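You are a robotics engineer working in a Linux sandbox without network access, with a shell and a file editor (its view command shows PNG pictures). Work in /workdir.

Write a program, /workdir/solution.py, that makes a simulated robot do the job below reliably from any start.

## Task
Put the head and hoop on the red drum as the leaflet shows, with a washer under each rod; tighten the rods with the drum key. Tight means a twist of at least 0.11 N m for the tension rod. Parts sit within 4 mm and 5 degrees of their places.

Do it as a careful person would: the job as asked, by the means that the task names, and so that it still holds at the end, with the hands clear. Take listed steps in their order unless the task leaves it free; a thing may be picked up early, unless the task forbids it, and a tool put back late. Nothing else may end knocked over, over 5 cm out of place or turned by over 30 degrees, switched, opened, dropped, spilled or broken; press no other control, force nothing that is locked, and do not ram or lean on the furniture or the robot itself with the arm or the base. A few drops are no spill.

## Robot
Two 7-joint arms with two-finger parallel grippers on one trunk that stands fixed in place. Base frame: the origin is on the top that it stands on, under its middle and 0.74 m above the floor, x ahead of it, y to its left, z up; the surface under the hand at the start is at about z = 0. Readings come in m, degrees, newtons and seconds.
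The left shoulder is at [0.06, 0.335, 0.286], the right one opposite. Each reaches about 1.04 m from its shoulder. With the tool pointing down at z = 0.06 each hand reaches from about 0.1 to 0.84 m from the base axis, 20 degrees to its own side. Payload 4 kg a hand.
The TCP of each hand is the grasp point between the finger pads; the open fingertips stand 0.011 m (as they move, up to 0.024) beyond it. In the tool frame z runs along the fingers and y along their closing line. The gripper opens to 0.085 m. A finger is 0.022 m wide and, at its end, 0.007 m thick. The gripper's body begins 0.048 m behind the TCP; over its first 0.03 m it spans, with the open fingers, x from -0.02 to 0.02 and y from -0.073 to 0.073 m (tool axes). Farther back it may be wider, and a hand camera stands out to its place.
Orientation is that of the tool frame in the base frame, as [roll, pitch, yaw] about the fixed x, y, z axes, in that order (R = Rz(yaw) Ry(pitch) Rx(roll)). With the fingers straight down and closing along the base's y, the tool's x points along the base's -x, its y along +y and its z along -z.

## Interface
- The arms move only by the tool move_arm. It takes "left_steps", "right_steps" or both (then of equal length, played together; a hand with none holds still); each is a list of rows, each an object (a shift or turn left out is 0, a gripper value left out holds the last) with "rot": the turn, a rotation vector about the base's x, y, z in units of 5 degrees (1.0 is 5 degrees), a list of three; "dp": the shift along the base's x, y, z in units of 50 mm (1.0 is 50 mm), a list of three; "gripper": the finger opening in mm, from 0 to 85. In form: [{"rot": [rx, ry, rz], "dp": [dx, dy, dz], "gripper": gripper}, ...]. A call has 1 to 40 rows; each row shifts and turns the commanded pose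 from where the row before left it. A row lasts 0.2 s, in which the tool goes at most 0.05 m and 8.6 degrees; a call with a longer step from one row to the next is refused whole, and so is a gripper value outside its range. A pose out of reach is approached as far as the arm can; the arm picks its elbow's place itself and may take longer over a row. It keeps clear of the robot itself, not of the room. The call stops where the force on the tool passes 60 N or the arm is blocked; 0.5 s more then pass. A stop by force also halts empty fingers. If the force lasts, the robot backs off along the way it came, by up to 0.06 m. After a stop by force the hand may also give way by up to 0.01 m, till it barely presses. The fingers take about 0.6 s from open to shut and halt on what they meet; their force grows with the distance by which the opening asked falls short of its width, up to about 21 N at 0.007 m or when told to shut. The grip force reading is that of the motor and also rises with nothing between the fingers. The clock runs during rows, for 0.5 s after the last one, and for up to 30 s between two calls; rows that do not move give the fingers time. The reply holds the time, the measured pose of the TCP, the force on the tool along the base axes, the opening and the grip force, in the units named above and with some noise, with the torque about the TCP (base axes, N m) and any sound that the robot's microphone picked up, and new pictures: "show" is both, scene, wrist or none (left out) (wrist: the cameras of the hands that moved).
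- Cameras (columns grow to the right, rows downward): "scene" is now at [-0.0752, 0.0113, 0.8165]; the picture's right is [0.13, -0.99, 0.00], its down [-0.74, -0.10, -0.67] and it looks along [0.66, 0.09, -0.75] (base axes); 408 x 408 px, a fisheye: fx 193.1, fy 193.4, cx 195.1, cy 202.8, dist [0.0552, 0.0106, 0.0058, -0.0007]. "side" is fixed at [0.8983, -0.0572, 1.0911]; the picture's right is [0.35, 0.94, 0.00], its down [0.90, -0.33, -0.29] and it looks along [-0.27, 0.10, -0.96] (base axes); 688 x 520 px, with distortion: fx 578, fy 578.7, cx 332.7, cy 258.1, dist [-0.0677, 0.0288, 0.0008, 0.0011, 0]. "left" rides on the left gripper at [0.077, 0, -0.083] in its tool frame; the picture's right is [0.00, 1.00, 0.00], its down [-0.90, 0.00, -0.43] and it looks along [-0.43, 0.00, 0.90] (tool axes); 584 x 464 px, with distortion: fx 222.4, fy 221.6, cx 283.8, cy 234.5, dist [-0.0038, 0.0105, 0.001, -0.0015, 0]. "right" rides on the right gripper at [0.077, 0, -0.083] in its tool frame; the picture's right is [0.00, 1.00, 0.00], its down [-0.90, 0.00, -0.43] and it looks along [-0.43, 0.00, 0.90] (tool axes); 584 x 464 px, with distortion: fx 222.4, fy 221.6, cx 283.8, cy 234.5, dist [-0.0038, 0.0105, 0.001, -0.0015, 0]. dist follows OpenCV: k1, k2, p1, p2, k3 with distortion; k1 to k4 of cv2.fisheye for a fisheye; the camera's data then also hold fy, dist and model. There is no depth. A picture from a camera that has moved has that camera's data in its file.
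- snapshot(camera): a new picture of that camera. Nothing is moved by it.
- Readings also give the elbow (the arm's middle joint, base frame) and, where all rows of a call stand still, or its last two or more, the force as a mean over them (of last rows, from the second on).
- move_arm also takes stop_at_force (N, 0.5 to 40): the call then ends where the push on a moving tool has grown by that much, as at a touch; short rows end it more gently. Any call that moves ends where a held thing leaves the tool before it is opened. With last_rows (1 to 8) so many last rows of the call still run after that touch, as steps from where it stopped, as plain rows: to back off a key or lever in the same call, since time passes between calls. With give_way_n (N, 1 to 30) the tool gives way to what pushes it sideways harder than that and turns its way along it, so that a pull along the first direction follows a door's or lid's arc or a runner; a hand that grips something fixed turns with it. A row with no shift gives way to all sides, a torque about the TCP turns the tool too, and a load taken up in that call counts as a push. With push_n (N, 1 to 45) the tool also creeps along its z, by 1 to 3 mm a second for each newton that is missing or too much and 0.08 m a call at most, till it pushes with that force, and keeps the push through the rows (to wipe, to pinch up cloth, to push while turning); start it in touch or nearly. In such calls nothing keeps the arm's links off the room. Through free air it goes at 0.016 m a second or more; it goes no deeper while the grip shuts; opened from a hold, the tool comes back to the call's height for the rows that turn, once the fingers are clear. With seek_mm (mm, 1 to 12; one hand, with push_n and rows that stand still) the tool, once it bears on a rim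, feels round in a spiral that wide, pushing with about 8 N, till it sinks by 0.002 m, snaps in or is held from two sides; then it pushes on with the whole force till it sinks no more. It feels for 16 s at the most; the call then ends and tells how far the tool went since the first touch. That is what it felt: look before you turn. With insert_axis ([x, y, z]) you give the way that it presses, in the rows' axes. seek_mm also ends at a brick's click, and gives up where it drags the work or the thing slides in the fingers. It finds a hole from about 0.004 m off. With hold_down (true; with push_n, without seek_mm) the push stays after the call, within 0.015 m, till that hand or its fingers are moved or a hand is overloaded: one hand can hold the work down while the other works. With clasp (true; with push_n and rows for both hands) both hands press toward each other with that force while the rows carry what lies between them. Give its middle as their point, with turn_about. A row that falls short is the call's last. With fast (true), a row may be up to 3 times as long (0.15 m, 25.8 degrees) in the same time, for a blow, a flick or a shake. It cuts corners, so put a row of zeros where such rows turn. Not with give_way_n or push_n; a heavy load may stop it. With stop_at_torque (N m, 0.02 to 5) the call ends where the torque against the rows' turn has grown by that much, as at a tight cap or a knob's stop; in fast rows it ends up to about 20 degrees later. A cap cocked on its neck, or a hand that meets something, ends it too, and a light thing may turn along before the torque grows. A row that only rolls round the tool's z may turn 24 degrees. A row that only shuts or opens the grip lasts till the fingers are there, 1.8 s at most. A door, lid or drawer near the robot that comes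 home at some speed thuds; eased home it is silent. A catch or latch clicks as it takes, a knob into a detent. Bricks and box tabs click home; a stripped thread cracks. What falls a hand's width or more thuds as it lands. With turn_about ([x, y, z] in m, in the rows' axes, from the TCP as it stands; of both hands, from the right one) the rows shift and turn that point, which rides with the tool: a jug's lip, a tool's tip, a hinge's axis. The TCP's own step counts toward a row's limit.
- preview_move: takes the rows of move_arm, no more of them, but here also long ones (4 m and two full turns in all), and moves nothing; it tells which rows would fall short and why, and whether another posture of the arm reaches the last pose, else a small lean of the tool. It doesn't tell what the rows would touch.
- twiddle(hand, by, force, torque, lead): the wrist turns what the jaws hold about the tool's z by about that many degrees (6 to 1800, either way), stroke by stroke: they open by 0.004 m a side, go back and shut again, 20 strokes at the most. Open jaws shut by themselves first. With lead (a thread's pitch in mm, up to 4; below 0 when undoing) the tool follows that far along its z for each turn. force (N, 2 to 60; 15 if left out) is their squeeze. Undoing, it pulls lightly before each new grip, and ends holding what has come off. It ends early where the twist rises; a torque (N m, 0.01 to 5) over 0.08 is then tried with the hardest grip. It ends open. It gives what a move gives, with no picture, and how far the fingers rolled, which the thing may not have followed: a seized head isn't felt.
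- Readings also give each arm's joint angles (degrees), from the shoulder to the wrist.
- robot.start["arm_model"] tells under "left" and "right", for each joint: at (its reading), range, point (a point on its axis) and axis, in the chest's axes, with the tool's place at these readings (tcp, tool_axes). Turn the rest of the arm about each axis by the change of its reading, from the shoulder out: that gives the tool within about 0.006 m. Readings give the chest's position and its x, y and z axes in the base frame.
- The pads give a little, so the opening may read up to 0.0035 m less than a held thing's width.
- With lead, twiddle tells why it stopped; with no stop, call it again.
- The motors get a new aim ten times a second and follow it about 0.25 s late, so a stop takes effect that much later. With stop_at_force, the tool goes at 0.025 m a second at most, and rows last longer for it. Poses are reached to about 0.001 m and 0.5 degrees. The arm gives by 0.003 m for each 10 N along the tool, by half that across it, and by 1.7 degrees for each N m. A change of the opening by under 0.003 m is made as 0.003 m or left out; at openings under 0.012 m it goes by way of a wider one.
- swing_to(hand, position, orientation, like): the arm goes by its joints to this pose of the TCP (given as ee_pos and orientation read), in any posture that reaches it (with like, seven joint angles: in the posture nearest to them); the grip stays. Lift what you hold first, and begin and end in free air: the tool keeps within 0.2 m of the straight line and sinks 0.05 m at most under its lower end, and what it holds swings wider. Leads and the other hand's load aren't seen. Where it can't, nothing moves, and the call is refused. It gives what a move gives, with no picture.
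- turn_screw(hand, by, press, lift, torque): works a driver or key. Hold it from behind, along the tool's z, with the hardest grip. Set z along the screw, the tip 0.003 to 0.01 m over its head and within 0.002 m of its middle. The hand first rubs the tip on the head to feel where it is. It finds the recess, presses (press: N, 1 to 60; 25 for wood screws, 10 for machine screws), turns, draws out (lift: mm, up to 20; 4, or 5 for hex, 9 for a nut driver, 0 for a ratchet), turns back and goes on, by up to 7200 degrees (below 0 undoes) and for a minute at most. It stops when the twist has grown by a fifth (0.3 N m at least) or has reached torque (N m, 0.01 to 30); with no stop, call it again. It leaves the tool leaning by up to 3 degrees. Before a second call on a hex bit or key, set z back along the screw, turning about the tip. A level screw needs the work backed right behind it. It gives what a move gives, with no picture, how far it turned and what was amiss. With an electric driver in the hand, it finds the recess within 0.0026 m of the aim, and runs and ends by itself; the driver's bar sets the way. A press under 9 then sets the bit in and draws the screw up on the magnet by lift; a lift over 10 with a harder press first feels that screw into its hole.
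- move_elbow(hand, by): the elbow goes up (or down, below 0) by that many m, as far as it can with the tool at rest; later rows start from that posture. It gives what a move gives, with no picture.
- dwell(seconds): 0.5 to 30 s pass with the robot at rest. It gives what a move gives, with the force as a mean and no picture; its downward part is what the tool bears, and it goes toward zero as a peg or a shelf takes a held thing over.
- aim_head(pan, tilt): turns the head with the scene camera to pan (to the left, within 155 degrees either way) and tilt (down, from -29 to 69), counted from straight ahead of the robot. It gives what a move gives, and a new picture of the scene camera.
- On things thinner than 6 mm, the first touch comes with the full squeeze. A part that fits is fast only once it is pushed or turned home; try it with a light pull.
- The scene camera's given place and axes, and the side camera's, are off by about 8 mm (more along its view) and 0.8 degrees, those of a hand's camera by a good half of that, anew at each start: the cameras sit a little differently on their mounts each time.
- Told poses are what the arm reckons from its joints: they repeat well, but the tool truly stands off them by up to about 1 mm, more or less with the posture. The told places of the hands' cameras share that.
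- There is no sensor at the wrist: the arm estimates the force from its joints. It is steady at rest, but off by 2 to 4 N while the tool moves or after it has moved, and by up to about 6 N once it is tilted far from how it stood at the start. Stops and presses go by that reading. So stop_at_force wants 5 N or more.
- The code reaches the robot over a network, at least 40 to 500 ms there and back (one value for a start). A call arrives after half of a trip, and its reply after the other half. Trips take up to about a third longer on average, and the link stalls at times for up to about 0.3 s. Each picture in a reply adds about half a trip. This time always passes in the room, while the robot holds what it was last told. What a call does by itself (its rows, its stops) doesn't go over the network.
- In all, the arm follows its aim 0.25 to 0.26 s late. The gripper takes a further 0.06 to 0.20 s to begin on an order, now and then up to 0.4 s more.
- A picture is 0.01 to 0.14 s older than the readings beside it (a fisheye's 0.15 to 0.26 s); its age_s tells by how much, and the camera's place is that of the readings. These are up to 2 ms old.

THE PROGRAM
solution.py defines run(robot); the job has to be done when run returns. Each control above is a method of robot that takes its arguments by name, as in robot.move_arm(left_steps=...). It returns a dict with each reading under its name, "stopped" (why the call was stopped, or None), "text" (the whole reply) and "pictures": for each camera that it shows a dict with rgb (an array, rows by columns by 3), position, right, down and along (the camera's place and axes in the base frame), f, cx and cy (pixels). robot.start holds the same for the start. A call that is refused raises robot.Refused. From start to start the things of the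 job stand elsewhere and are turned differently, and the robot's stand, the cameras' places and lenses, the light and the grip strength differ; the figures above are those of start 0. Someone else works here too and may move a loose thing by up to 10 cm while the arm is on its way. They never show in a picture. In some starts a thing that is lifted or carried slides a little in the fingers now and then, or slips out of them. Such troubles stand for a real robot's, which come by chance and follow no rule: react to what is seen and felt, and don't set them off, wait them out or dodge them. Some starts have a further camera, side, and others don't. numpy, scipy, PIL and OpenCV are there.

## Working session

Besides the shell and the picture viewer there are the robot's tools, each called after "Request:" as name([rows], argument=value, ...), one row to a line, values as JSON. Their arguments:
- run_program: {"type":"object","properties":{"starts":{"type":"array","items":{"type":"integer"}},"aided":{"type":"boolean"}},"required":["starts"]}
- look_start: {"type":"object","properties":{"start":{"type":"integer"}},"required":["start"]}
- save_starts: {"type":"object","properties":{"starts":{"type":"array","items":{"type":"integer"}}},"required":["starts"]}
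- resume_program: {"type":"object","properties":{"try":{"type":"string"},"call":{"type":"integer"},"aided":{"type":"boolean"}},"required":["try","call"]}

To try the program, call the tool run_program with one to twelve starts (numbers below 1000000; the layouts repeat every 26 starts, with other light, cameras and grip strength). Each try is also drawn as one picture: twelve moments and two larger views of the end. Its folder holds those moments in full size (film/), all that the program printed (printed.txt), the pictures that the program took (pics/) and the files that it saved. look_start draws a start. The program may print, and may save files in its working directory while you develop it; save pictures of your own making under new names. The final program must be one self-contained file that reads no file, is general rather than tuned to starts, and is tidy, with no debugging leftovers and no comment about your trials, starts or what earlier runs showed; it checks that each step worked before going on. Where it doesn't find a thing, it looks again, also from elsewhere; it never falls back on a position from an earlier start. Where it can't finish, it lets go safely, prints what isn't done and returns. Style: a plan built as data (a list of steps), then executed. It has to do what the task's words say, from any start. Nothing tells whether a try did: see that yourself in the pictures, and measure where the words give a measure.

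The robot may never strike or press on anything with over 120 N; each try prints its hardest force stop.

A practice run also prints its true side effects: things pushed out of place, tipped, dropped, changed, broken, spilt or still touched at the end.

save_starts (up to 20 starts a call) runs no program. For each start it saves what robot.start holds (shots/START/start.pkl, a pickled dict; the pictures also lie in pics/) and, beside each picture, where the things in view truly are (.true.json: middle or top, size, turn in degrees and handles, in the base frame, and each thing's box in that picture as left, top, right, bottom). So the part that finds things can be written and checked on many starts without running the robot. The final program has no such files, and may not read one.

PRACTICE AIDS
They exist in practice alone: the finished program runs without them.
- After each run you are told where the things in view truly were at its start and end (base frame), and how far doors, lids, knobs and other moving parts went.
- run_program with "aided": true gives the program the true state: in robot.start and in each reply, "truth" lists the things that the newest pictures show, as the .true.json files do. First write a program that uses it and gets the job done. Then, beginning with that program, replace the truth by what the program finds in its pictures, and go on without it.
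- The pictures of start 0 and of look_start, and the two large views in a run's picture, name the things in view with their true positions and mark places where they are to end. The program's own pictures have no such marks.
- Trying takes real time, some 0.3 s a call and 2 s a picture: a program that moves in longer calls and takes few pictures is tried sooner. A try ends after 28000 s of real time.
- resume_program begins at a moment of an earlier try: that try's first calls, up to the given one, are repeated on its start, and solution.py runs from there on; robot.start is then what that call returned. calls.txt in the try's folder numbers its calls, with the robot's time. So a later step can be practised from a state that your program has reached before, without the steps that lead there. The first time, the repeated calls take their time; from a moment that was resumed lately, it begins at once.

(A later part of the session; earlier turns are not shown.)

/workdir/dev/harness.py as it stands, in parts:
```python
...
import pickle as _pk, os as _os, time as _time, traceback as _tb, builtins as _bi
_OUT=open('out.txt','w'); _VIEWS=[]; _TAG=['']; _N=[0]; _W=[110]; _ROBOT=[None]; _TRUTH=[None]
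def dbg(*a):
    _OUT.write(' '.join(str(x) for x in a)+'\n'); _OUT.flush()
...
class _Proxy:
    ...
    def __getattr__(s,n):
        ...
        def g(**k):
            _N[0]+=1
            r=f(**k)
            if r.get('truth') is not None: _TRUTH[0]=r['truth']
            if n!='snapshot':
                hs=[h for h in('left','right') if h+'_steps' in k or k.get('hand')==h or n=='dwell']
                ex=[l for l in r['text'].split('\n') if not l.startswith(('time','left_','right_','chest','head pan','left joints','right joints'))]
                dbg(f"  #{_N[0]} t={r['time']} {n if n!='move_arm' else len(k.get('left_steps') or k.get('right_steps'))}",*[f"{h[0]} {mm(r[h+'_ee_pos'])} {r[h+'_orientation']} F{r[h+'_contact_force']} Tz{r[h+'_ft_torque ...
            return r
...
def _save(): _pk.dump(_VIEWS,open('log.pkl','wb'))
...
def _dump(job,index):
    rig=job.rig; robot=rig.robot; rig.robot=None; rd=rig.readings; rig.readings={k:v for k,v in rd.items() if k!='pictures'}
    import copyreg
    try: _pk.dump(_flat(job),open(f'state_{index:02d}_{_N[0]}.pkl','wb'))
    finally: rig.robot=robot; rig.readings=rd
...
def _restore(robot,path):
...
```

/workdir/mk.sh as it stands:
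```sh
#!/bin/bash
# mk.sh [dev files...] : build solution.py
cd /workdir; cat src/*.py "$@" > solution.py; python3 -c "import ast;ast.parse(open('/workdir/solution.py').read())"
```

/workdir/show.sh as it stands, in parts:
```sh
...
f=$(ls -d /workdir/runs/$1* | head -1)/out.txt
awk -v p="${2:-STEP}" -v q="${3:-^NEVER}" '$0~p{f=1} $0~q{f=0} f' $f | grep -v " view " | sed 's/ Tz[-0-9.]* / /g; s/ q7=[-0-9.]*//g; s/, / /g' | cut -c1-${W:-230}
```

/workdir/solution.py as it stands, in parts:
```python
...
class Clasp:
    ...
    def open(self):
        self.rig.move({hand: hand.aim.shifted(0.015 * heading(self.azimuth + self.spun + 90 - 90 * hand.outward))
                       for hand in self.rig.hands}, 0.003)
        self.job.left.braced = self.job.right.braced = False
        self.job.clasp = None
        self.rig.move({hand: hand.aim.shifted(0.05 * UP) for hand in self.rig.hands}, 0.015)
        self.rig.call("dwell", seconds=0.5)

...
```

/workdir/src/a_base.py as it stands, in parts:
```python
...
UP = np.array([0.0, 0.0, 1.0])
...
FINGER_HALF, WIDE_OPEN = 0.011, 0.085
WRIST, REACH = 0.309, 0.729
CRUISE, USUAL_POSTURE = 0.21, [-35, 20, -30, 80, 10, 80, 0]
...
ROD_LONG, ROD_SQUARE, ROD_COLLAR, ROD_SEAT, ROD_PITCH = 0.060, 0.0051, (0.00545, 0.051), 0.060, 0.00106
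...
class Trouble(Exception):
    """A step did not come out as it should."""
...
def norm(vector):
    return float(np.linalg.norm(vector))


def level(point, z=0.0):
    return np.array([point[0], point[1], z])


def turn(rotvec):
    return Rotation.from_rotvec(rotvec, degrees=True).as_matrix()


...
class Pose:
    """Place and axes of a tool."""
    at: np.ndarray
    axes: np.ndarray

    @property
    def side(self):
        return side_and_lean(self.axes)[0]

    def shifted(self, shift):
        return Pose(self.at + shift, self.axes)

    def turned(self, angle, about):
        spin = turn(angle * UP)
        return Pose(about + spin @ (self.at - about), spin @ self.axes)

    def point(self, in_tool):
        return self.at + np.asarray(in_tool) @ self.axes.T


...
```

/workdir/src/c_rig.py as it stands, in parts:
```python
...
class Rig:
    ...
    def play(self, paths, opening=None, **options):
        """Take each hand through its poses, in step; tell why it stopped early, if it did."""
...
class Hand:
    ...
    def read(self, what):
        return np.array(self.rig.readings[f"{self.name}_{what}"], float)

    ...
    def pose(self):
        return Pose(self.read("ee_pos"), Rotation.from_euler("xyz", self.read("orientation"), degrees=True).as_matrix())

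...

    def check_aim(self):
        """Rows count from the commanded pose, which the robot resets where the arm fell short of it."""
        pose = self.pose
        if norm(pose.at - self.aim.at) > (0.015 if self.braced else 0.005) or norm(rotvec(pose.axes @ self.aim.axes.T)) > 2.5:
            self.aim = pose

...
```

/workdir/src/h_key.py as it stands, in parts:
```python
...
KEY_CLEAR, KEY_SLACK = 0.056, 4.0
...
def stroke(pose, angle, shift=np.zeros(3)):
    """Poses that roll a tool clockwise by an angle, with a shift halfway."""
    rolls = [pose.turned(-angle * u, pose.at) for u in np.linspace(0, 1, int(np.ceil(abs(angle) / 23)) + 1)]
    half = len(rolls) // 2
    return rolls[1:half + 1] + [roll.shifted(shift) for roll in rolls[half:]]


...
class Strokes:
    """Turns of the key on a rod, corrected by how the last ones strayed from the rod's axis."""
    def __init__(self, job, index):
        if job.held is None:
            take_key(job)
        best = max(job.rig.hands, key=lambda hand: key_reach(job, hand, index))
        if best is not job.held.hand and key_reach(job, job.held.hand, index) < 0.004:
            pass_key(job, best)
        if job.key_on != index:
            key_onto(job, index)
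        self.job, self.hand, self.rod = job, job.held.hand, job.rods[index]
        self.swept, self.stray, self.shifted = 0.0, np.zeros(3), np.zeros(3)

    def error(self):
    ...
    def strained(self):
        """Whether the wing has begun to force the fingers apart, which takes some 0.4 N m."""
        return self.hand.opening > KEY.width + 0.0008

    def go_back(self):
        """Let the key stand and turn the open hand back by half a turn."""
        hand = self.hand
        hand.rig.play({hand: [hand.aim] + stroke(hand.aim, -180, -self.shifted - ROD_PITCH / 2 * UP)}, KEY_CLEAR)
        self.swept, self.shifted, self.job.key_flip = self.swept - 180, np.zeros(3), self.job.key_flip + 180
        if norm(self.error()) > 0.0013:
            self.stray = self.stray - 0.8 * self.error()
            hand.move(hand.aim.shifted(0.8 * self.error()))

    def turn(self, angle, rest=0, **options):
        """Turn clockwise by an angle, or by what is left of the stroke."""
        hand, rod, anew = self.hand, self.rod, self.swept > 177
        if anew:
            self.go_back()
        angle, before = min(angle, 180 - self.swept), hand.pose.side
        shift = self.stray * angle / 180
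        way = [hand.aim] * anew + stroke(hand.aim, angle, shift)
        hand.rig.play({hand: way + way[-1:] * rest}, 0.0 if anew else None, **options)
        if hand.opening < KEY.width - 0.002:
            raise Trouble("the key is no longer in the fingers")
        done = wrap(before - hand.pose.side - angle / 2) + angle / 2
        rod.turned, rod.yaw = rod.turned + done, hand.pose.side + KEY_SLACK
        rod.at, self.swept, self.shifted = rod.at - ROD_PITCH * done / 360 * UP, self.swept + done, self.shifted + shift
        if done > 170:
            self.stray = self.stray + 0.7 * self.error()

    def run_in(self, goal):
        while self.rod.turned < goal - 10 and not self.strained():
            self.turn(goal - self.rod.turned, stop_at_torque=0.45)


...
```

```bash
cd /workdir && f=runs/035_start11/out.txt; awk '/^STEP 20/{f=1} /^STEP 24/{f=0} f' $f | grep -E "^STEP|PRINT|^  #[0-9]+ t|standing|lambda" | sed 's/, / /g; s/ q7=[-0-9.]*//g; s/>> stopped in row/>>/' | awk '{print substr($0,1,135)}' | head -120
```

```text
STEP 20 tighten rod 1 real 1184 robot 882.7
  #399 t=883.8 2 l [547.5 -143.8 157.8] [-179.6 0.4 -153.4] F[4.8 0.6 3.7] Tz-0.08 w6.9 
  #400 t=885.2 4 l [544.0 -145.4 170.0] [-179.9 0.0 -153.4] F[1.9 0.4 -0.3] Tz-0.02 w6.9 
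  #401 t=891.9 29 l [555.9 -18.9 181.6] [-179.8 0.0 26.7] F[0.4 -0.1 -0.1] Tz-0.05 w6.9 
   = <lambda> [619.0 11.7 54.7] d(rad,tan)=[-1.4 -0.4] match 0.62 view 79
  #403 t=893.2 2 l [619.6 12.9 177.7] [-179.8 0.1 26.7] F[0.3 -0.4 -0.4] Tz-0.14 w6.9 
  #404 t=894.4 3 l [618.2 10.7 168.8] [-179.7 0.0 26.7] F[1.2 -0.6 0.3] Tz-0.13 w6.9 
  #405 t=895.6 3 l [618.3 10.6 169.0] [-179.8 0.0 26.7] F[1.0 -0.4 -0.7] Tz-0.12 w6.9 
  #406 t=896.8 3 l [618.3 10.6 168.5] [-179.7 0.0 26.7] F[0.3 -0.1 -0.7] Tz-0.08 w6.9 
  #407 t=899.0 8 l [618.7 11.1 157.7] [-179.8 -0.1 26.7] F[-1.0 1.0 7.0] Tz0.01 w6.9 
  #408 t=900.6 1 l [618.6 11.2 157.6] [-179.7 0.0 26.7] F[0.5 -0.8 0.9] Tz0.0 w24.0 
  #409 t=901.4 1 l [618.7 11.1 156.1] [-179.7 0.0 26.7] F[1.3 0.2 0.8] Tz0.0 w24.0 
  #410 t=902.2 1 l [619.0 11.1 158.1] [179.7 0.1 26.7] F[1.0 1.4 -0.4] Tz-0.03 w24.0 
  #411 t=903.5 1 l [619.0 11.0 158.1] [179.7 0.1 26.7] F[1.1 1.4 -0.4] Tz-0.03 w6.9 
  #412 t=907.2 9 l [619.1 11.8 158.0] [-180.0 0.2 -153.3] F[1.9 -1.1 -0.5] Tz-0.07 w6.9 
  #413 t=911.2 10 l [619.0 11.3 157.7] [179.6 0.1 26.9] F[0.8 0.2 0.2] Tz-0.08 w56.4 
  #414 t=914.3 8 l [619.2 12.1 157.1] [179.8 0.1 -93.3] F[0.8 0.4 0.4] Tz-0.06 w6.9 
  #415 t=916.0 5 l [619.2 12.1 157.0] [179.8 0.0 -100.1] F[0.6 2.2 1.6] Tz-0.07 w6.9 
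  #416 t=917.6 5 l [619.2 12.1 156.9] [179.9 0.1 -107.3] F[0.8 -1.3 -0.3] Tz-0.05 w6.9 
  #417 t=919.2 5 l [619.3 12.0 156.9] [179.9 0.1 -114.3] F[2.1 -1.5 0.3] Tz-0.08 w6.9 
  #418 t=920.8 5 l [619.3 12.1 156.9] [179.9 0.0 -121.3] F[5.1 -0.1 -0.1] Tz-0.07 w6.9 
  #419 t=922.5 5 l [619.5 12.0 156.9] [179.8 -0.1 -128.5] F[2.2 -0.3 0.9] Tz-0.02 w6.9 
  #420 t=924.1 5 l [619.3 11.9 156.9] [-180.0 0.2 -135.1] F[1.3 -0.5 0.1] Tz-0.07 w6.9 
  #421 t=925.7 5 l [619.6 12.0 156.9] [179.8 -0.2 -142.2] F[1.9 0.3 -0.3] Tz-0.03 w6.9 
  #422 t=927.3 5 l [619.4 11.9 156.8] [180.0 0.1 -149.5] F[1.8 1.5 0.5] Tz0.04 w6.9 
  #423 t=928.9 5 l [619.4 11.9 156.8] [180.0 0.1 -153.1] F[1.1 -0.2 -0.8] Tz0.06 w6.9 
  #424 t=932.9 10 l [618.7 11.3 156.8] [179.6 0.1 27.2] F[1.4 1.2 -0.3] Tz-0.07 w56.4 
  #425 t=935.2 6 l [618.8 11.6 156.8] [179.7 0.1 20.0] F[-0.2 0.7 -0.7] Tz-0.04 w6.9 
  #426 t=936.9 5 l [618.7 11.7 156.8] [179.7 0.1 13.4] F[1.4 0.7 1.1] Tz-0.03 w6.9 
  #427 t=938.5 5 l [618.7 11.7 156.7] [179.7 0.0 6.1] F[0.3 0.7 -0.8] Tz-0.05 w6.9 
  #428 t=940.1 5 l [618.7 11.7 156.7] [179.7 0.0 -1.0] F[2.2 -0.9 -1.3] Tz-0.09 w6.9 
  #429 t=941.7 5 l [618.6 11.7 156.7] [179.7 0.0 -8.0] F[0.9 -0.3 0.1] Tz-0.02 w6.9 
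  #430 t=943.3 5 l [618.6 11.7 156.7] [179.8 -0.1 -14.8] F[0.3 0.3 0.1] Tz-0.03 w6.9 
  #431 t=944.9 5 l [618.6 11.7 156.7] [179.8 -0.1 -21.9] F[1.8 -0.6 -0.3] Tz-0.06 w6.9 
  #432 t=946.5 5 l [618.6 11.7 156.7] [179.8 -0.1 -28.7] F[1.2 0.2 -0.6] Tz-0.04 w6.9 
  #433 t=948.1 5 l [618.6 11.8 156.7] [179.8 -0.2 -35.6] F[1.1 1.7 1.3] Tz-0.04 w6.9 
  #434 t=949.7 5 l [618.6 11.8 156.7] [179.8 -0.2 -42.7] F[0.7 -0.3 0.1] Tz-0.03 w6.9 
  #435 t=952.1 5 l [618.8 11.8 156.7] [179.6 -0.1 -49.8] F[1.4 0.2 0.3] Tz0.03 w7.2 
  #436 t=953.7 5 l [618.7 11.8 156.7] [179.7 -0.2 -56.7] F[2.3 0.4 1.0] Tz-0.02 w7.2 
  #437 t=955.3 5 l [618.7 11.8 156.8] [179.8 -0.2 -63.6] F[0.8 -0.8 0.5] Tz-0.03 w7.2 
  #438 t=956.9 5 l [618.7 11.8 156.8] [179.8 -0.2 -70.5] F[2.1 1.6 -0.5] Tz-0.04 w7.2 
  #439 t=958.5 5 l [618.7 11.8 156.8] [179.8 -0.2 -77.5] F[1.2 -0.5 2.1] Tz0.04 w7.2 
  #440 t=960.1 5 l [618.7 11.8 156.9] [179.9 -0.2 -84.5] F[-0.3 1.0 1.7] Tz0.05 w7.2 
  #441 t=961.8 5 l [619.0 11.2 156.9] [179.9 -0.1 -91.3] F[2.2 -0.6 0.2] Tz0.21 w7.2 
  #442 t=963.4 5 l [619.1 10.9 157.0] [179.9 -0.1 -98.3] F[0.9 -1.2 0.2] Tz0.27 w7.2 
  #443 t=965.0 5 l [619.0 10.9 157.0] [179.9 -0.1 -105.2] F[2.7 -3.3 -0.1] Tz0.36 w7.2 
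STEP 21 tighten rod 3 real 1411 robot 965.0
  #444 t=966.0 2 l [619.0 11.0 158.3] [-180.0 0.1 -101.8] F[2.7 0.2 0.1] Tz-0.09 w7.2 
  #445 t=968.1 4 l [618.7 11.7 170.7] [179.8 0.1 -101.8] F[1.7 -0.1 0.1] Tz-0.1 w6.9 
  #446 t=973.7 23 l [327.7 -104.1 181.9] [179.7 0.0 27.0] F[0.6 0.5 0.8] Tz0.02 w6.9 
   = <lambda> [389.2 -71.8 54.7] d(rad,tan)=[1.0 -1.3] match 0.66 view 80
  #448 t=975.0 2 l [389.3 -71.3 178.1] [179.7 0.1 27.0] F[0.8 0.0 0.9] Tz-0.16 w6.9 
  #449 t=976.2 3 l [388.7 -72.3 168.4] [179.7 0.0 27.0] F[0.8 0.4 1.8] Tz-0.11 w6.9 
  #450 t=977.4 3 l [388.6 -71.8 169.6] [179.7 0.0 27.0] F[0.4 -1.0 1.0] Tz-0.08 w6.9 
  #451 t=980.2 9 l [388.8 -71.2 157.3] [179.7 -0.1 27.0] F[1.9 1.1 3.1] Tz-0.11 w6.9 >> 9 (left hand): the force on the tool changed by
  #452 t=981.2 1 l [388.5 -71.4 157.1] [179.7 -0.1 27.0] F[1.5 0.7 2.5] Tz-0.11 w24.0 
  #453 t=982.0 1 l [388.6 -71.4 160.6] [179.6 -0.1 27.0] F[0.3 -0.5 -0.3] Tz-0.09 w24.0 
  #454 t=982.8 1 l [389.1 -72.4 158.1] [-179.8 -0.2 27.0] F[1.7 -0.6 2.3] Tz-0.12 w24.0 
  #455 t=984.0 1 l [389.1 -72.4 158.1] [-179.7 0.3 27.0] F[-0.7 1.2 0.4] Tz-0.11 w7.2 
  #456 t=988.5 9 l [389.6 -71.7 158.2] [-179.7 0.3 -152.7] F[2.2 1.9 0.0] Tz0.0 w7.2 
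  #457 t=992.3 10 l [388.8 -72.1 156.9] [-179.9 0.2 27.1] F[1.8 0.0 -1.1] Tz-0.13 w56.4 
  #458 t=995.7 8 l [389.3 -72.1 157.5] [-179.8 -0.1 -92.6] F[-0.7 -0.8 1.1] Tz0.1 w7.2 
  #459 t=997.3 5 l [389.3 -72.0 157.5] [-179.7 -0.2 -99.4] F[1.1 0.1 1.4] Tz0.01 w7.2 
  #460 t=998.9 5 l [389.3 -72.2 157.5] [-179.9 0.0 -106.3] F[1.1 2.3 0.2] Tz-0.01 w7.2 
  #461 t=1000.8 5 l [389.4 -72.3 157.5] [180.0 0.1 -113.2] F[-0.4 0.7 0.3] Tz-0.03 w7.2 
  #462 t=1002.4 5 l [389.3 -72.1 157.4] [-179.9 -0.1 -120.3] F[2.1 0.4 1.7] Tz0.0 w6.9 
  #463 t=1004.0 5 l [389.3 -72.0 157.4] [-179.8 -0.2 -127.3] F[2.3 -0.8 -1.4] Tz0.03 w6.9 
  #464 t=1005.6 5 l [389.4 -72.0 157.4] [-179.8 -0.2 -134.1] F[-0.2 -0.5 0.1] Tz0.02 w6.9 
  #465 t=1007.2 5 l [389.4 -72.0 157.4] [-179.8 -0.2 -141.4] F[1.6 -1.2 1.5] Tz0.02 w6.9 
  #466 t=1008.8 5 l [389.4 -72.0 157.4] [-179.8 -0.2 -148.2] F[1.4 -0.7 0.3] Tz0.0 w6.9 
  #467 t=1010.5 5 l [389.4 -72.0 157.4] [-179.8 -0.2 -153.3] F[2.0 0.0 1.2] Tz0.03 w7.2 
  #468 t=1014.3 10 l [389.3 -72.8 156.7] [180.0 -0.1 26.7] F[2.1 0.2 0.5] Tz-0.05 w56.4 
  #469 t=1016.5 6 l [388.6 -72.0 156.7] [179.9 -0.2 19.7] F[1.9 1.7 0.0] Tz0.07 w7.2 
  #470 t=1018.1 5 l [388.6 -71.9 156.6] [179.9 -0.2 13.2] F[0.3 -2.1 0.7] Tz0.26 w7.2 
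  #471 t=1019.7 5 l [389.2 -69.6 156.7] [-179.8 0.1 7.3] F[-1.0 4.3 0.3] Tz0.91 w8.7 
STEP 22 tighten rod 2 real 1570 robot 1019.7
  #472 t=1020.7 2 l [389.4 -69.5 156.6] [-179.8 0.1 10.6] F[-0.9 3.2 2.7] Tz0.59 w7.5 
  #473 t=1022.0 4 l [387.8 -69.5 156.9] [-179.6 0.3 11.0] F[-1.8 1.8 -3.0] Tz0.25 w7.2 >> 3 (left hand): the force on the tool changed 
  #474 t=1023.6 1 l [387.7 -69.5 156.9] [-179.7 0.2 10.8] F[2.1 0.7 0.2] Tz-0.08 w24.0 
  #475 t=1024.4 1 l [390.2 -68.5 161.4] [-179.7 0.2 10.8] F[1.4 -0.3 -1.2] Tz-0.1 w24.0 
  #476 t=1025.2 1 l [387.5 -69.3 156.4] [-179.6 0.2 10.8] F[1.3 -0.5 2.7] Tz0.02 w24.0 
  #477 t=1026.4 1 l [387.5 -69.4 156.4] [179.8 0.1 11.2] F[1.1 -0.8 1.3] Tz0.25 w7.2 
  #478 t=1027.8 4 l [388.0 -68.3 167.3] [-179.8 0.8 11.4] F[4.0 1.4 -10.7] Tz0.34 w7.2 
  #479 t=1030.7 10 l [398.6 54.7 181.2] [-179.9 0.1 24.8] F[2.0 -0.3 0.9] Tz-0.06 w6.9 
   = <lambda> [458.8 99.3 54.7] d(rad,tan)=[15.1 -1.2] match 0.14 view 81
PRINT tighten rod 2: a rod was not found in its lug
  #482 t=1031.9 1 r [449.2 -419.6 279.9] [-179.8 0.2 0.4] F[-1.1 -3.2 -0.9] Tz0.07 w39.9 
  #483 t=1033.1 3 l [398.2 54.5 210.0] [-179.9 0.0 24.7] F[2.4 -1.0 -1.0] Tz-0.12 w6.9 r [449.3 -419.6 279.9] [-179.8 0.2 0.4] F[-1.1 -
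  #484 t=1036.4 13 l [427.3 11.1 332.3] [179.9 -25.5 -20.0] F[1.6 2.5 0.6] Tz-0.27 w6.9 
  #486 t=1038.6 5 l [444.8 16.0 227.1] [179.9 -25.6 -1.5] F[0.8 1.1 1.2] Tz-0.09 w6.9 
  #488 t=1042.2 14 l [487.0 62.0 227.4] [180.0 -25.7 -81.4] F[0.8 -1.1 1.0] Tz-0.08 w6.9 
  #490 t=1048.3 24 l [516.6 59.7 182.8] [-180.0 0.0 74.7] F[0.6 -0.5 0.6] Tz-0.02 w6.9 
   = <lambda> [535.8 129.2 54.7] d(rad,tan)=[0.1 -0.3] match 0.60 view 85
  #492 t=1049.6 2 l [535.6 129.0 177.3] [-180.0 0.1 74.7] F[-0.2 -1.9 0.4] Tz-0.01 w6.9 
  #493 t=1050.8 3 l [536.2 129.0 169.0] [-180.0 0.0 74.7] F[2.3 -1.6 0.3] Tz0.01 w6.9 
  #494 t=1052.0 3 l [535.5 128.2 169.0] [-180.0 0.0 74.7] F[2.3 1.3 0.5] Tz0.04 w6.9 
  #495 t=1054.6 9 l [535.9 129.0 157.8] [179.9 -0.4 74.7] F[1.1 1.8 1.7] Tz0.03 w6.9 >> 9 (left hand): the force on the tool changed by
  #496 t=1055.8 1 l [535.0 127.8 157.7] [179.9 -0.4 74.7] F[2.8 2.0 1.3] Tz-0.01 w24.0 
  #497 t=1056.7 1 l [535.8 128.2 160.5] [180.0 -0.4 74.7] F[1.2 -0.8 -1.0] Tz-0.01 w24.0 
  #498 t=1057.5 1 l [535.6 129.2 158.6] [-179.9 0.4 74.7] F[1.0 -0.6 -0.6] Tz-0.01 w24.0 
  #499 t=1058.5 1 l [535.6 129.2 158.6] [-179.9 0.4 74.7] F[0.9 -0.7 -0.6] Tz-0.01 w6.9 
  #500 t=1061.5 9 l [535.9 128.5 158.8] [-179.8 0.0 -105.6] F[2.6 -0.9 1.6] Tz-0.06 w6.9 
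  #501 t=1065.3 10 l [535.4 128.9 158.1] [179.9 0.6 74.8] F[1.1 -0.9 1.2] Tz-0.15 w56.4 
  #502 t=1068.3 8 l [536.1 129.0 158.4] [180.0 0.1 -45.0] F[1.1 -1.9 2.0] Tz-0.1 w6.9 
  #503 t=1069.9 5 l [536.2 129.1 158.4] [179.9 0.0 -51.5] F[3.1 -1.9 2.4] Tz-0.08 w6.9 
  #504 t=1071.5 5 l [536.1 128.9 158.4] [-180.0 0.1 -58.6] F[3.2 -0.2 1.7] Tz-0.07 w6.9 
  #505 t=1073.1 5 l [535.9 129.0 158.4] [-179.9 -0.2 -65.7] F[3.7 -3.1 1.9] Tz-0.02 w6.9 
  #506 t=1074.8 5 l [536.0 128.9 158.3] [-179.9 0.0 -72.6] F[4.8 -1.1 1.8] Tz-0.03 w6.9 
  #507 t=1076.3 5 l [536.3 128.9 158.3] [179.9 0.0 -79.5] F[2.9 -1.3 4.5] Tz-0.04 w6.9 
  #508 t=1078.0 5 l [536.0 128.8 158.3] [-179.8 0.1 -86.4] F[1.1 -2.3 2.8] Tz-0.02 w6.9 
  #509 t=1079.6 5 l [536.0 128.7 158.3] [-179.8 0.3 -93.8] F[2.3 -3.8 2.3] Tz0.06 w6.9 
  #510 t=1081.2 5 l [535.9 128.6 158.3] [-179.7 0.4 -100.7] F[1.7 -3.0 2.3] Tz0.0 w6.9 
  #511 t=1082.8 5 l [535.9 128.8 158.3] [-179.7 0.2 -104.9] F[2.9 -1.4 3.5] Tz0.02 w6.9 
  #512 t=1086.6 10 l [535.4 128.3 157.6] [179.9 0.5 75.3] F[2.2 0.1 0.6] Tz-0.02 w56.4 
  #513 t=1089.0 6 l [535.8 128.6 157.5] [-179.9 0.5 68.4] F[3.0 -0.3 0.2] Tz0.06 w7.2 
  #514 t=1090.6 5 l [535.8 128.5 157.5] [-179.8 0.4 61.4] F[1.8 0.8 2.2] Tz0.03 w7.2 
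  #515 t=1092.2 5 l [535.8 128.5 157.5] [-179.8 0.4 54.2] F[1.6 0.4 -0.2] Tz0.03 w7.2 
  #516 t=1093.8 5 l [535.7 128.6 157.5] [-179.9 0.4 47.4] F[2.7 0.9 1.2] Tz0.05 w7.2 
  #517 t=1095.5 5 l [535.7 128.6 157.5] [-179.9 0.4 40.5] F[1.9 1.3 0.7] Tz0.1 w7.2 
  #518 t=1097.0 5 l [535.7 128.6 157.5] [-179.9 0.4 33.4] F[2.5 -0.1 2.2] Tz0.11 w7.2 
```

```bash
cd /workdir && grep -ln "turn_screw\|twiddle" dev/*.py; grep -l "turn_screw\|twiddle" runs/*/calls.txt; for f in $(grep -l "turn_screw\|twiddle" runs/*/out.txt); do echo $f; grep -h "turn_screw\|twiddle" $f | cut -c1-420 | head -8; done
```

```text
dev/e12.py
dev/s7.py
runs/015_start0/calls.txt
runs/031_start2/calls.txt
runs/031_start2/out.txt
  #1114 t=1976.7 twiddle r [606.0, 17.6, 156.8] [-179.7, 0.0, 86.0] F[1.5, -0.6, -0.1] Tz-0.03 w12.7 q7=36.6 >> fingers rolled: 76.0 | strokes: 3 | stopped: the twist at the wrist rose to the torque asked for
RES twiddle 2132.9984292067297 -263.6
```

```bash
cd /workdir && for s in 10 11 12 16 17; do echo "== $s"; awk '/^STEP 2[0-3]/{printf "\n%s %s %s:", $3,$4,$5; f=1} /^STEP 24/{f=0} /^PRINT/{if(f)printf " [!]"} f&&/^  #[0-9]+ t=[0-9.]+ [56] [lr]/{ for(i=1;i<=NF;i++) if($i~/^Tz/) {t=substr($i,3); w=substr($(i+1),2)}; printf " %s%s", t, (w>7.5?"(w" w ")":"")}' runs/035_start$s/out.txt; echo; done
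```

```text
== 10

tighten rod 1: -0.06 -0.17 -0.13 0.04 -0.02 -0.26 -0.06 -0.05 -0.05 -0.08 -0.07 -0.19 -0.24 -0.1 -0.11 0.09 -0.06 -0.07 0.0 -0.02 0.07 0.08 -0.01 0.13 0.18 0.23(w8.8)
tighten rod 3: [!] -0.21 [!] [!] [!]
== 11

tighten rod 1: -0.07 -0.05 -0.08 -0.07 -0.02 -0.07 -0.03 0.04 0.06 -0.04 -0.03 -0.05 -0.09 -0.02 -0.03 -0.06 -0.04 -0.04 -0.03 0.03 -0.02 -0.03 -0.04 0.04 0.05 0.21 0.27 0.36
tighten rod 3: 0.01 -0.01 -0.03 0.0 0.03 0.02 0.02 0.0 0.03 0.07 0.26 0.91(w8.7)
tighten rod 2: [!] -0.09 -0.08 -0.07 -0.02 -0.03 -0.04 -0.02 0.06 0.0 0.02 0.06 0.03 0.03 0.05 0.1 0.11 0.18 0.09 0.27 0.32 0.3
tighten rod 4: 0.0 -0.11 -0.04 0.02 -0.05 -0.07 0.02 -0.05 -0.05 -0.05 0.0 0.02 0.02 0.03 0.09 0.16 0.14 0.2 0.33 0.44
== 12

tighten rod 1: 0.1 0.12 0.13 0.15 0.01 -0.05 0.06 0.05 0.05 0.05 0.09 0.13 0.1 -0.08 0.12 0.1 0.19 0.21 0.07 0.22 0.24 0.22 0.32 0.25 0.38 0.46
tighten rod 3: 0.09 0.16 0.13 0.11 0.13 0.14 0.17 0.16 0.08 0.08 0.2 1.06(w8.4)
tighten rod 2: [!] 0.08 0.09 [!] [!] [!]
== 16

tighten rod 1: -0.09 -0.11 0.02 -0.03 0.01 -0.01 0.03 0.13 0.13 0.08 0.2 0.02 -0.05 -0.07 -0.05 -0.02 0.12 0.19 -0.01 -0.06 -0.05 0.0 0.29 0.31 0.2
tighten rod 3: -0.01 0.06 0.1 0.04 0.09 0.19 0.19 0.1 0.04 0.13 0.08 -0.12 -0.03 -0.02 0.05 -0.05 0.19 0.2 0.01 0.86(w8.3)
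tighten rod 2: -0.03 0.14 -0.14 0.01 -0.02 0.13 0.16 0.0 0.1 0.04 0.15 0.27 0.26 0.17 0.3 0.27 0.41 0.39 0.52
tighten rod 4: [!] 0.22 0.27 0.0 0.1 0.05 0.09 -0.03 0.01 -0.01 0.05 0.15 0.0 0.2 0.12 0.13 0.07 0.24 0.21 0.24 0.33 0.53
== 17

tighten rod 1: 0.04 0.0 0.02 0.04 0.01 -0.09 0.23 0.09 0.17 -0.05 -0.05 0.07 -0.02 0.01 -0.05 -0.12 -0.02 -0.05 -0.02 -0.03 0.2 -0.08 0.18 0.24 0.21 0.29 0.48(w7.6)
tighten rod 3: 0.08 0.18 0.1 0.05 0.07 0.14 0.03 -0.11 0.01 -0.02 0.27 0.85(w9.6)
tighten rod 2: [!] -0.07 -0.13 [!] 0.11 [!] [!]
```

```bash
cd /workdir && grep -h -o "heard: [a-z ,]*" runs/035_*/out.txt | sort | uniq -c; ls runs/035_start11/state_19* ; grep -n "^ *39[5-9]\|^ *400" runs/035_start11/calls.txt | cut -c1-120
cat > dev/s11.py <<'EOF'
def _truth(job,index):
    T=_ROBOT[0].snapshot(camera=job.held.hand.name).get('truth') or []
    rods=[t for t in T if t['name']=='tension rod']; at=job.rods[index].at
    r=min(rods,key=lambda t:norm(level(np.array(t['centre'])-at))) if rods else None
    if r is not None and norm(level(np.array(r['centre'])-at))>0.02: r=None
    k=[t['yaw'] for t in T if t['name']=='drum key']; h=[(t['centre'],t['yaw'],t['tilt']) for t in T if t['name']=='drum hoop']
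    return f"rod {r and r['yaw']} key {k} hoop {h}"
def _res(job,index,tag,truth=True):
    h=job.held.hand
    dbg('RES',tag,index,f"turned {job.rods[index].turned:.1f} side {h.pose.side:.1f} Tz {h.read('ft_torque')[2]:.2f} w {h.opening*1000:.1f}",_truth(job,index) if truth else '')
def _back(job,index,steps,size):
    h=job.held.hand
    for _ in range(steps):
        way=stroke(h.aim,-size); h.rig.play({h:way+way[-1:]*3}); _res(job,index,'back')
def _up(job,index,step,limit,most):
    s=Strokes(job,index); tw=[]
    for n in range(most):
        s.turn(step,rest=3); tw.append(float(s.hand.read('ft_torque')[2])); _res(job,index,'up',n%3==0 or tw[-1]>0.1)
        if tw[-1]>limit or s.strained(): break
    return max(tw[-1],0)
def run(robot):
    robot=_ROBOT[0]=_Proxy(robot); job=_restore(robot,'/workdir/runs/035_start11/state_19_*.pkl')
    try:
        for k in (3,0,1,2):
            Strokes(job,k).run_in(2110); _res(job,k,'pass1')
        _dump(job,30)
        for k in (2,0,1,3):
            t=_up(job,k,4.0,0.25,60); _back(job,k,max(int(t/0.1/1.5+0.5),1),1.5); job.rods[k].yaw=job.held.hand.pose.side+KEY_SLACK
        _dump(job,31)
        for k in (2,0,1,3):
            t=_up(job,k,2.0,0.4,16); _back(job,k,max(int(t/0.1/1.5+0.5),1),1.5); job.rods[k].yaw=job.held.hand.pose.side+KEY_SLACK
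        _back(job,3,10,1.5)
    except Exception: dbg('FAIL',_tb.format_exc())
    _save()
EOF
./mk.sh dev/harness.py dev/s11.py
```

```text
      5 heard: thud
runs/035_start11/state_19_398.pkl
395:395 868.7 s move_arm
396:396 873.6 s move_arm
397:397 878.3 s move_arm
398:398 882.7 s move_arm
399:399 883.8 s move_arm
400:400 885.2 s move_arm
```

Request:
resume_program(try="035_start11", call=398, aided=true)

```text
start 11: the program did not end by itself; ended at 7481 s after 8129 calls; force stops 0; side effects: drum key is still touched; picture: runs/036_start11/film.png
truly, at the start (base frame, m): drum shell middle [0.506, -0.027, 0.05], turned -25.0 degrees; drum head middle [0.56, -0.295, 0.069], turned 90.0 degrees; drum hoop middle [0.5, 0.294, 0.015], turned 18.0 degrees; sleeved washer middle [0.694, -0.17, 0.033], turned 90.0 degrees; sleeved washer middle [0.694, -0.132, 0.033], turned 90.0 degrees; sleeved washer middle [0.694, -0.094, 0.033], turned 90.0 degrees; sleeved washer middle [0.694, -0.056, 0.033], turned 90.0 degrees; tension rod middle [0.694, -0.018, 0.03], turned 90.0 degrees; tension rod middle [0.694, 0.02, 0.03], turned 90.0 degrees; tension rod middle [0.694, 0.058, 0.03], turned 90.0 degrees; tension rod middle [0.694, 0.096, 0.03], turned 90.0 degrees; leaflet middle [0.205, -0.015, 0.133], turned 98.0 degrees; drum key middle [0.694, 0.145, 0.05], turned -180.0 degrees; yellow patch plug middle [0.276, 0.508, 0.008], turned -90.0 degrees; yellow patch lead middle [0.415, 0.532, 0.004]
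truly, at the end (base frame, m): drum shell middle [0.502, -0.016, 0.05], turned -23.0 degrees; drum head middle [0.502, -0.016, 0.093], turned 91.0 degrees; drum hoop middle [0.502, -0.017, 0.098], turned -23.0 degrees; sleeved washer middle [0.615, 0.029, 0.097], turned 112.0 degrees; sleeved washer middle [0.457, 0.097, 0.097], turned -159.0 degrees; sleeved washer middle [0.388, -0.061, 0.097], turned -158.0 degrees; sleeved washer middle [0.547, -0.129, 0.097], turned -68.0 degrees; tension rod middle [0.615, 0.029, 0.084], turned 120.0 degrees; tension rod middle [0.457, 0.098, 0.084], turned -154.0 degrees; tension rod middle [0.388, -0.061, 0.084], turned -61.0 degrees; tension rod middle [0.547, -0.129, 0.084], turned -66.0 degrees; drum key middle [0.546, -0.128, 0.126], turned -66.0 degrees; microphone barrel middle [0.34, -0.63, 0.052], turned -90.0 degrees; leaflet middle [0.205, -0.015, 0.133], turned 98.0 degrees; microphone body middle [0.37, -0.73, 0.024], turned -90.0 degrees
```

```bash
cd /workdir; f=runs/036_start11/out.txt; wc -l $f; grep -E "^RES|^FAIL|^PRINT" $f | cut -c1-150 | head -120; tail -5 $f | cut -c1-250
```

```text
8128 runs/036_start11/out.txt
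  #8522 t=7476.9 5 l [544.3, -125.4, 156.9] [180.0, 2.3, 114.2] F[2.0, -4.4, 14.6] Tz-0.01 w6.9 q7=175.5 >> left hand out of reach, approached as far as the arm can: row 1 (row 1: joint 7 at its end (1 is at the should
  #8523 t=7477.8 5 l [544.3, -125.4, 156.9] [180.0, 2.3, 114.2] F[2.0, -4.4, 14.6] Tz-0.02 w6.9 q7=175.5 >> left hand out of reach, approached as far as the arm can: row 1 (row 1: joint 7 at its end (1 is at the should
  #8524 t=7478.6 5 l [544.3, -125.4, 156.9] [180.0, 2.3, 114.2] F[2.0, -4.4, 14.7] Tz-0.02 w6.9 q7=175.5 >> left hand out of reach, approached as far as the arm can: row 1 (row 1: joint 7 at its end (1 is at the should
  #8525 t=7479.4 5 l [544.3, -125.4, 156.9] [180.0, 2.3, 114.2] F[2.0, -4.4, 14.5] Tz-0.02 w6.9 q7=175.5 >> left hand out of reach, approached as far as the arm can: row 1 (row 1: joint 7 at its end (1 is at the should
  #8526 t=7480.2 5 l [544.3, -125.4, 156.9] [180.0, 2.3, 114.2] F[2.1, -4.4, 14.6] Tz-0.01 w6.9 q7=175.5 >> left hand out of reach, approached as far as the arm can: row 1 (row 1: joint 7 at its end (1 is at the should
```

```bash
cd /workdir && grep -n "while " src/*.py && python3 - <<'EOF'
import re
p='src/h_key.py'; s=open(p).read()
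s=s.replace("""        self.swept, self.stray, self.shifted = 0.0, np.zeros(3), np.zeros(3)
""","""        self.stray, self.shifted = np.zeros(3), np.zeros(3)
""")
s=s.replace("""        self.swept, self.shifted, self.job.key_flip = self.swept - 180, np.zeros(3), self.job.key_flip + 180
""","""        self.shifted, self.job.key_flip = np.zeros(3), self.job.key_flip + 180
""")
s=s.replace("""        hand, rod, anew = self.hand, self.rod, self.swept > 177
        if anew:
            self.go_back()
        angle, before = min(angle, 180 - self.swept), hand.pose.side
""","""        hand, rod = self.hand, self.rod
        anew = hand.wrist > max(WRIST_END - min(angle, 180), 180 - WRIST_END)
        if anew:
            self.go_back()
        angle, before = min(angle, 180, WRIST_END - hand.wrist), hand.pose.side
""")
s=s.replace("""        rod.at, self.swept, self.shifted = rod.at - ROD_PITCH * done / 360 * UP, self.swept + done, self.shifted + shift
""","""        rod.at, self.shifted = rod.at - ROD_PITCH * done / 360 * UP, self.shifted + shift
""")
s=s.replace("""        while self.rod.turned < goal - 10 and not self.strained():
            self.turn(goal - self.rod.turned, stop_at_torque=0.45)
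""","""        for _ in range(30):
            if self.rod.turned > goal - 10 or self.strained():
                return
            self.turn(goal - self.rod.turned, stop_at_torque=0.45)
        raise Trouble("a rod does not turn")
""")
open(p,'w').write(s)
p='src/c_rig.py'; s=open(p).read()
s=s.replace("""    def check_aim(self):""","""    @property
    def wrist(self):
        \"\"\"The last joint's angle; it grows as the tool rolls clockwise.\"\"\"
        return float(self.read("joint angles")[6])

    def check_aim(self):""")
open(p,'w').write(s)
p='src/a_base.py'; s=open(p).read()
s=s.replace("WRIST, REACH = 0.309, 0.729","WRIST, REACH, WRIST_END = 0.309, 0.729, 170.0")
open(p,'w').write(s)
p='dev/harness.py'; s=open(p).read()
s=s.replace("""            _N[0]+=1
""","""            _N[0]+=1; _MADE[0]+=1
            if _MADE[0]>_MOST[0] or _time.time()-_T0>_LONGEST[0]: raise RuntimeError('harness limit')
""")
s=s.replace("_OUT=open(","_MADE=[0]; _MOST=[1100]; _LONGEST=[4200]; _T0=_time.time()\n_OUT=open(")
open(p,'w').write(s)
EOF
sed -i 's/^def run(robot):$/def run(robot):\n    _MOST[0]=700; _LONGEST[0]=2400/' dev/s11.py; ./mk.sh dev/harness.py dev/s11.py; grep -n "while " solution.py; sed -n 2,6p runs/036_start11/out.txt | cut -c1-200
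```

```text
src/f_clasp.py:69:        while True:
src/f_clasp.py:103:                raise Trouble(f"the hands were stopped while carrying ({stopped})")
src/h_key.py:168:        while self.rod.turned < goal - 10 and not self.strained():
src/h_key.py:181:    while not strokes.strained() and (len(twists) < 8 or np.mean(twists[-3:]) - np.median(twists[:-3]) < TWIST):
930:        while True:
964:                raise Trouble(f"the hands were stopped while carrying ({stopped})")
1510:    while not strokes.strained() and (len(twists) < 8 or np.mean(twists[-3:]) - np.median(twists[:-3]) < TWIST):
  #400 t=886.9 6 l [546.2, -144.5, 157.5] [179.9, 0.5, 118.7] F[6.5, -1.7, 1.4] Tz0.01 w6.9 q7=175.7 >> left hand out of reach, approached as far as the arm can: row 1 (row 1: joint 7 at its end (1 is
  #401 t=887.7 6 l [546.1, -144.5, 157.5] [179.9, 0.5, 118.7] F[6.4, -1.7, 1.4] Tz0.01 w6.9 q7=175.7 >> left hand out of reach, approached as far as the arm can: row 1 (row 1: joint 7 at its end (1 is
  #402 t=888.5 6 l [545.7, -144.2, 157.6] [179.6, 1.0, 118.2] F[6.4, -0.9, 2.9] Tz0.01 w6.9 q7=175.2 >> left hand out of reach, approached as far as the arm can: row 1 (row 1: joint 7 at its end (1 is
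  #403 t=889.3 6 l [544.8, -144.4, 157.4] [179.7, 1.1, 117.6] F[8.1, -4.5, 2.3] Tz-0.01 w6.9 q7=175.5 >> left hand out of reach, approached as far as the arm can: row 1 (row 1: joint 7 at its end (1 i
  #404 t=890.1 6 l [544.8, -144.3, 157.4] [179.7, 1.2, 117.6] F[8.1, -4.6, 3.5] Tz-0.01 w6.9 q7=175.4 >> left hand out of reach, approached as far as the arm can: row 1 (row 1: joint 7 at its end (1 i
```

Request:
resume_program(try="035_start11", call=398, aided=true)

```text
start 11: the program ran to its end; ended at 1186 s after 219 calls; force stops 0; side effects: drum key is still touched; picture: runs/037_start11/film.png
truly, at the start (base frame, m): drum shell middle [0.506, -0.027, 0.05], turned -25.0 degrees; drum head middle [0.56, -0.295, 0.069], turned 90.0 degrees; drum hoop middle [0.5, 0.294, 0.015], turned 18.0 degrees; sleeved washer middle [0.694, -0.17, 0.033], turned 90.0 degrees; sleeved washer middle [0.694, -0.132, 0.033], turned 90.0 degrees; sleeved washer middle [0.694, -0.094, 0.033], turned 90.0 degrees; sleeved washer middle [0.694, -0.056, 0.033], turned 90.0 degrees; tension rod middle [0.694, -0.018, 0.03], turned 90.0 degrees; tension rod middle [0.694, 0.02, 0.03], turned 90.0 degrees; tension rod middle [0.694, 0.058, 0.03], turned 90.0 degrees; tension rod middle [0.694, 0.096, 0.03], turned 90.0 degrees; leaflet middle [0.205, -0.015, 0.133], turned 98.0 degrees; drum key middle [0.694, 0.145, 0.05], turned -180.0 degrees; yellow patch plug middle [0.276, 0.508, 0.008], turned -90.0 degrees; yellow patch lead middle [0.415, 0.532, 0.004]
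truly, at the end (base frame, m): drum shell middle [0.505, -0.028, 0.05], turned -25.0 degrees; drum head middle [0.506, -0.028, 0.093], turned 90.0 degrees; drum hoop middle [0.505, -0.029, 0.098], turned -24.0 degrees; sleeved washer middle [0.62, 0.014, 0.097], turned 109.0 degrees; sleeved washer middle [0.463, 0.086, 0.097], turned -162.0 degrees; sleeved washer middle [0.391, -0.071, 0.097], turned -164.0 degrees; sleeved washer middle [0.548, -0.143, 0.097], turned -68.0 degrees; tension rod middle [0.62, 0.014, 0.083], turned 55.0 degrees; tension rod middle [0.463, 0.086, 0.083], turned 171.0 degrees; tension rod middle [0.391, -0.071, 0.083], turned -144.0 degrees; tension rod middle [0.548, -0.143, 0.083], turned 77.0 degrees; drum key middle [0.463, 0.086, 0.125], turned 164.0 degrees; leaflet middle [0.205, -0.015, 0.133], turned 98.0 degrees; microphone barrel middle [0.34, -0.63, 0.052], turned -90.0 degrees; microphone body middle [0.37, -0.73, 0.024], turned -90.0 degrees
```

```bash
cd /workdir; f=runs/037_start11/out.txt; grep -E "^RES|^FAIL|^PRINT|Trouble" $f | sed 's/RES //; s/turned //; s/hoop .*\], /h /; s/)\]//' | cut -c1-110 | awk '$1!="up" || NF>9 || $7>0.06'; tail -3 $f | cut -c1-200
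```

```text
pass1 3 2110.0 side -107.6 Tz 0.00 w 6.9 rod 79.0 key [73.0] h -24.0, 0
pass1 0 2110.1 side -103.7 Tz -0.03 w 6.9 rod 173.0 key [-103.0] h -24.0, 0
pass1 1 2110.3 side -104.9 Tz -0.13 w 6.9 rod -99.0 key [75.0] h -24.0, 0
pass1 2 2110.4 side 167.3 Tz 0.00 w 6.9 rod -6.0 key [168.0] h -24.0, 0
up 2 2114.4 side 163.3 Tz -0.06 w 6.9 rod -10.0 key [163.0] h -24.0, 0
up 2 2126.5 side 151.2 Tz -0.03 w 6.9 rod -24.0 key [151.0] h -24.0, 0
up 2 2138.4 side 139.3 Tz -0.01 w 6.9 rod -34.0 key [139.0] h -24.0, 0
up 2 2150.4 side 127.3 Tz 0.04 w 6.9 rod -46.0 key [127.0] h -24.0, 0
up 2 2162.5 side 115.2 Tz -0.03 w 6.9 rod -58.0 key [115.0] h -24.0, 0
up 2 2174.5 side 103.2 Tz -0.01 w 6.9 rod -70.0 key [103.0] h -24.0, 0
up 2 2186.7 side -88.4 Tz 0.01 w 6.9 rod -81.0 key [92.0] h -24.0, 0
up 2 2198.5 side -100.2 Tz -0.01 w 6.9 rod -93.0 key [80.0] h -24.0, 0
up 2 2210.6 side -112.3 Tz 0.10 w 7.2 rod -105.0 key [68.0] h -24.0, 0
up 2 2214.6 side -116.3 Tz 0.16 w 7.2 rod -109.0 key [64.0] h -24.0, 0
up 2 2218.3 side -120.0 Tz 0.20 w 7.2 rod -113.0 key [60.0] h -24.0, 0
up 2 2222.4 side -124.1 Tz 0.15 w 7.2 rod -117.0 key [56.0] h -24.0, 0
up 2 2226.1 side -127.8 Tz 0.18 w 7.2 rod -120.0 key [53.0] h -24.0, 0
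up 2 2230.1 side -131.8 Tz 0.21 w 7.2 rod -124.0 key [49.0] h -24.0, 0
up 2 2234.1 side -135.8 Tz 0.19 w 7.2 rod -128.0 key [45.0] h -24.0, 0
up 2 2238.1 side -139.8 Tz 0.18 w 7.2 rod -132.0 key [41.0] h -24.0, 0
up 2 2242.2 side -143.9 Tz 0.24 w 7.2 rod -136.0 key [37.0] h -24.0, 0
up 2 2245.8 side -147.5 Tz 0.23 w 7.2 rod -140.0 key [33.0] h -24.0, 0
up 2 2249.8 side -151.5 Tz 0.30 w 7.2 rod -144.0 key [29.0] h -24.0, 0
back 2 2249.8 side -150.9 Tz -0.03 w 7.2 rod -144.0 key [29.0] h -24.0, 0
back 2 2249.8 side -149.5 Tz -0.10 w 6.9 rod -144.0 key [31.0] h -24.0, 0
up 0 2113.7 side 76.7 Tz -0.02 w 6.9 rod 173.0 key [-103.0] h -24.0, 0
up 0 2125.8 side 64.6 Tz -0.03 w 6.9 rod 161.0 key [-115.0] h -24.0, 0
up 0 2137.7 side 52.7 Tz -0.05 w 6.9 rod 150.0 key [-127.0] h -24.0, 0
up 0 2149.8 side 40.6 Tz 0.03 w 6.9 rod 138.0 key [-139.0] h -24.0, 0
up 0 2161.7 side 28.7 Tz -0.05 w 6.9 rod 126.0 key [-151.0] h -24.0, 0
up 0 2173.8 side 16.6 Tz 0.02 w 6.9 rod 114.0 key [-163.0] h -24.0, 0
up 0 2185.9 side 4.5 Tz 0.01 w 7.2 rod 102.0 key [-175.0] h -24.0, 0
up 0 2197.6 side -7.2 Tz -0.04 w 7.2 rod 90.0 key [173.0] h -24.0, 0
up 0 2201.9 side -11.5 Tz 0.09 w 7.2 
up 0 2205.5 side -15.1 Tz 0.11 w 7.2 rod 82.0 key [165.0] h -24.0, 0
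up 0 2209.7 side -19.3 Tz 0.12 w 7.2 rod 78.0 key [161.0] h -24.0, 0
up 0 2213.6 side -23.2 Tz 0.10 w 7.2 
up 0 2217.6 side -27.2 Tz 0.13 w 7.2 rod 70.0 key [153.0] h -24.0, 0
up 0 2221.5 side -31.1 Tz 0.18 w 7.2 rod 66.0 key [150.0] h -24.0, 0
up 0 2225.4 side -35.0 Tz 0.18 w 7.2 rod 63.0 key [146.0] h -24.0, 0
up 0 2229.3 side -38.9 Tz 0.23 w 7.2 rod 59.0 key [142.0] h -24.0, 0
up 0 2233.2 side -42.8 Tz 0.31 w 7.2 rod 55.0 key [138.0] h -24.0, 0
back 0 2233.2 side -42.2 Tz 0.00 w 6.9 rod 55.0 key [138.0] h -24.0, 0
back 0 2233.2 side -40.7 Tz 0.05 w 6.9 rod 55.0 key [140.0] h -24.0, 0
up 1 2114.5 side 75.2 Tz -0.02 w 6.9 rod -100.0 key [-105.0] h -24.0, 0
up 1 2126.3 side 63.4 Tz -0.10 w 6.9 rod -111.0 key [-117.0] h -24.0, 0
up 1 2138.5 side 51.2 Tz -0.02 w 6.9 rod -123.0 key [-129.0] h -24.0, 0
up 1 2150.6 side 39.1 Tz 0.02 w 6.9 rod -135.0 key [-141.0] h -24.0, 0
up 1 2162.5 side 27.2 Tz -0.04 w 6.9 rod -147.0 key [-153.0] h -24.0, 0
up 1 2174.4 side 15.3 Tz -0.02 w 6.9 rod -158.0 key [-165.0] h -24.0, 0
up 1 2186.2 side 3.5 Tz 0.07 w 6.9 rod -170.0 key [-176.0] h -24.0, 0
up 1 2194.4 side -4.7 Tz 0.10 w 6.9 
up 1 2198.4 side -8.7 Tz 0.08 w 7.2 rod 178.0 key [172.0] h -24.0, 0
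up 1 2202.3 side -12.6 Tz 0.13 w 7.2 rod 174.0 key [168.0] h -24.0, 0
FAIL Traceback (most recent call last):
                                                          ^^^^^^^^^^^^^^^^^^^^^^^^^^^^^^^^^^^
RuntimeError: harness limit
```

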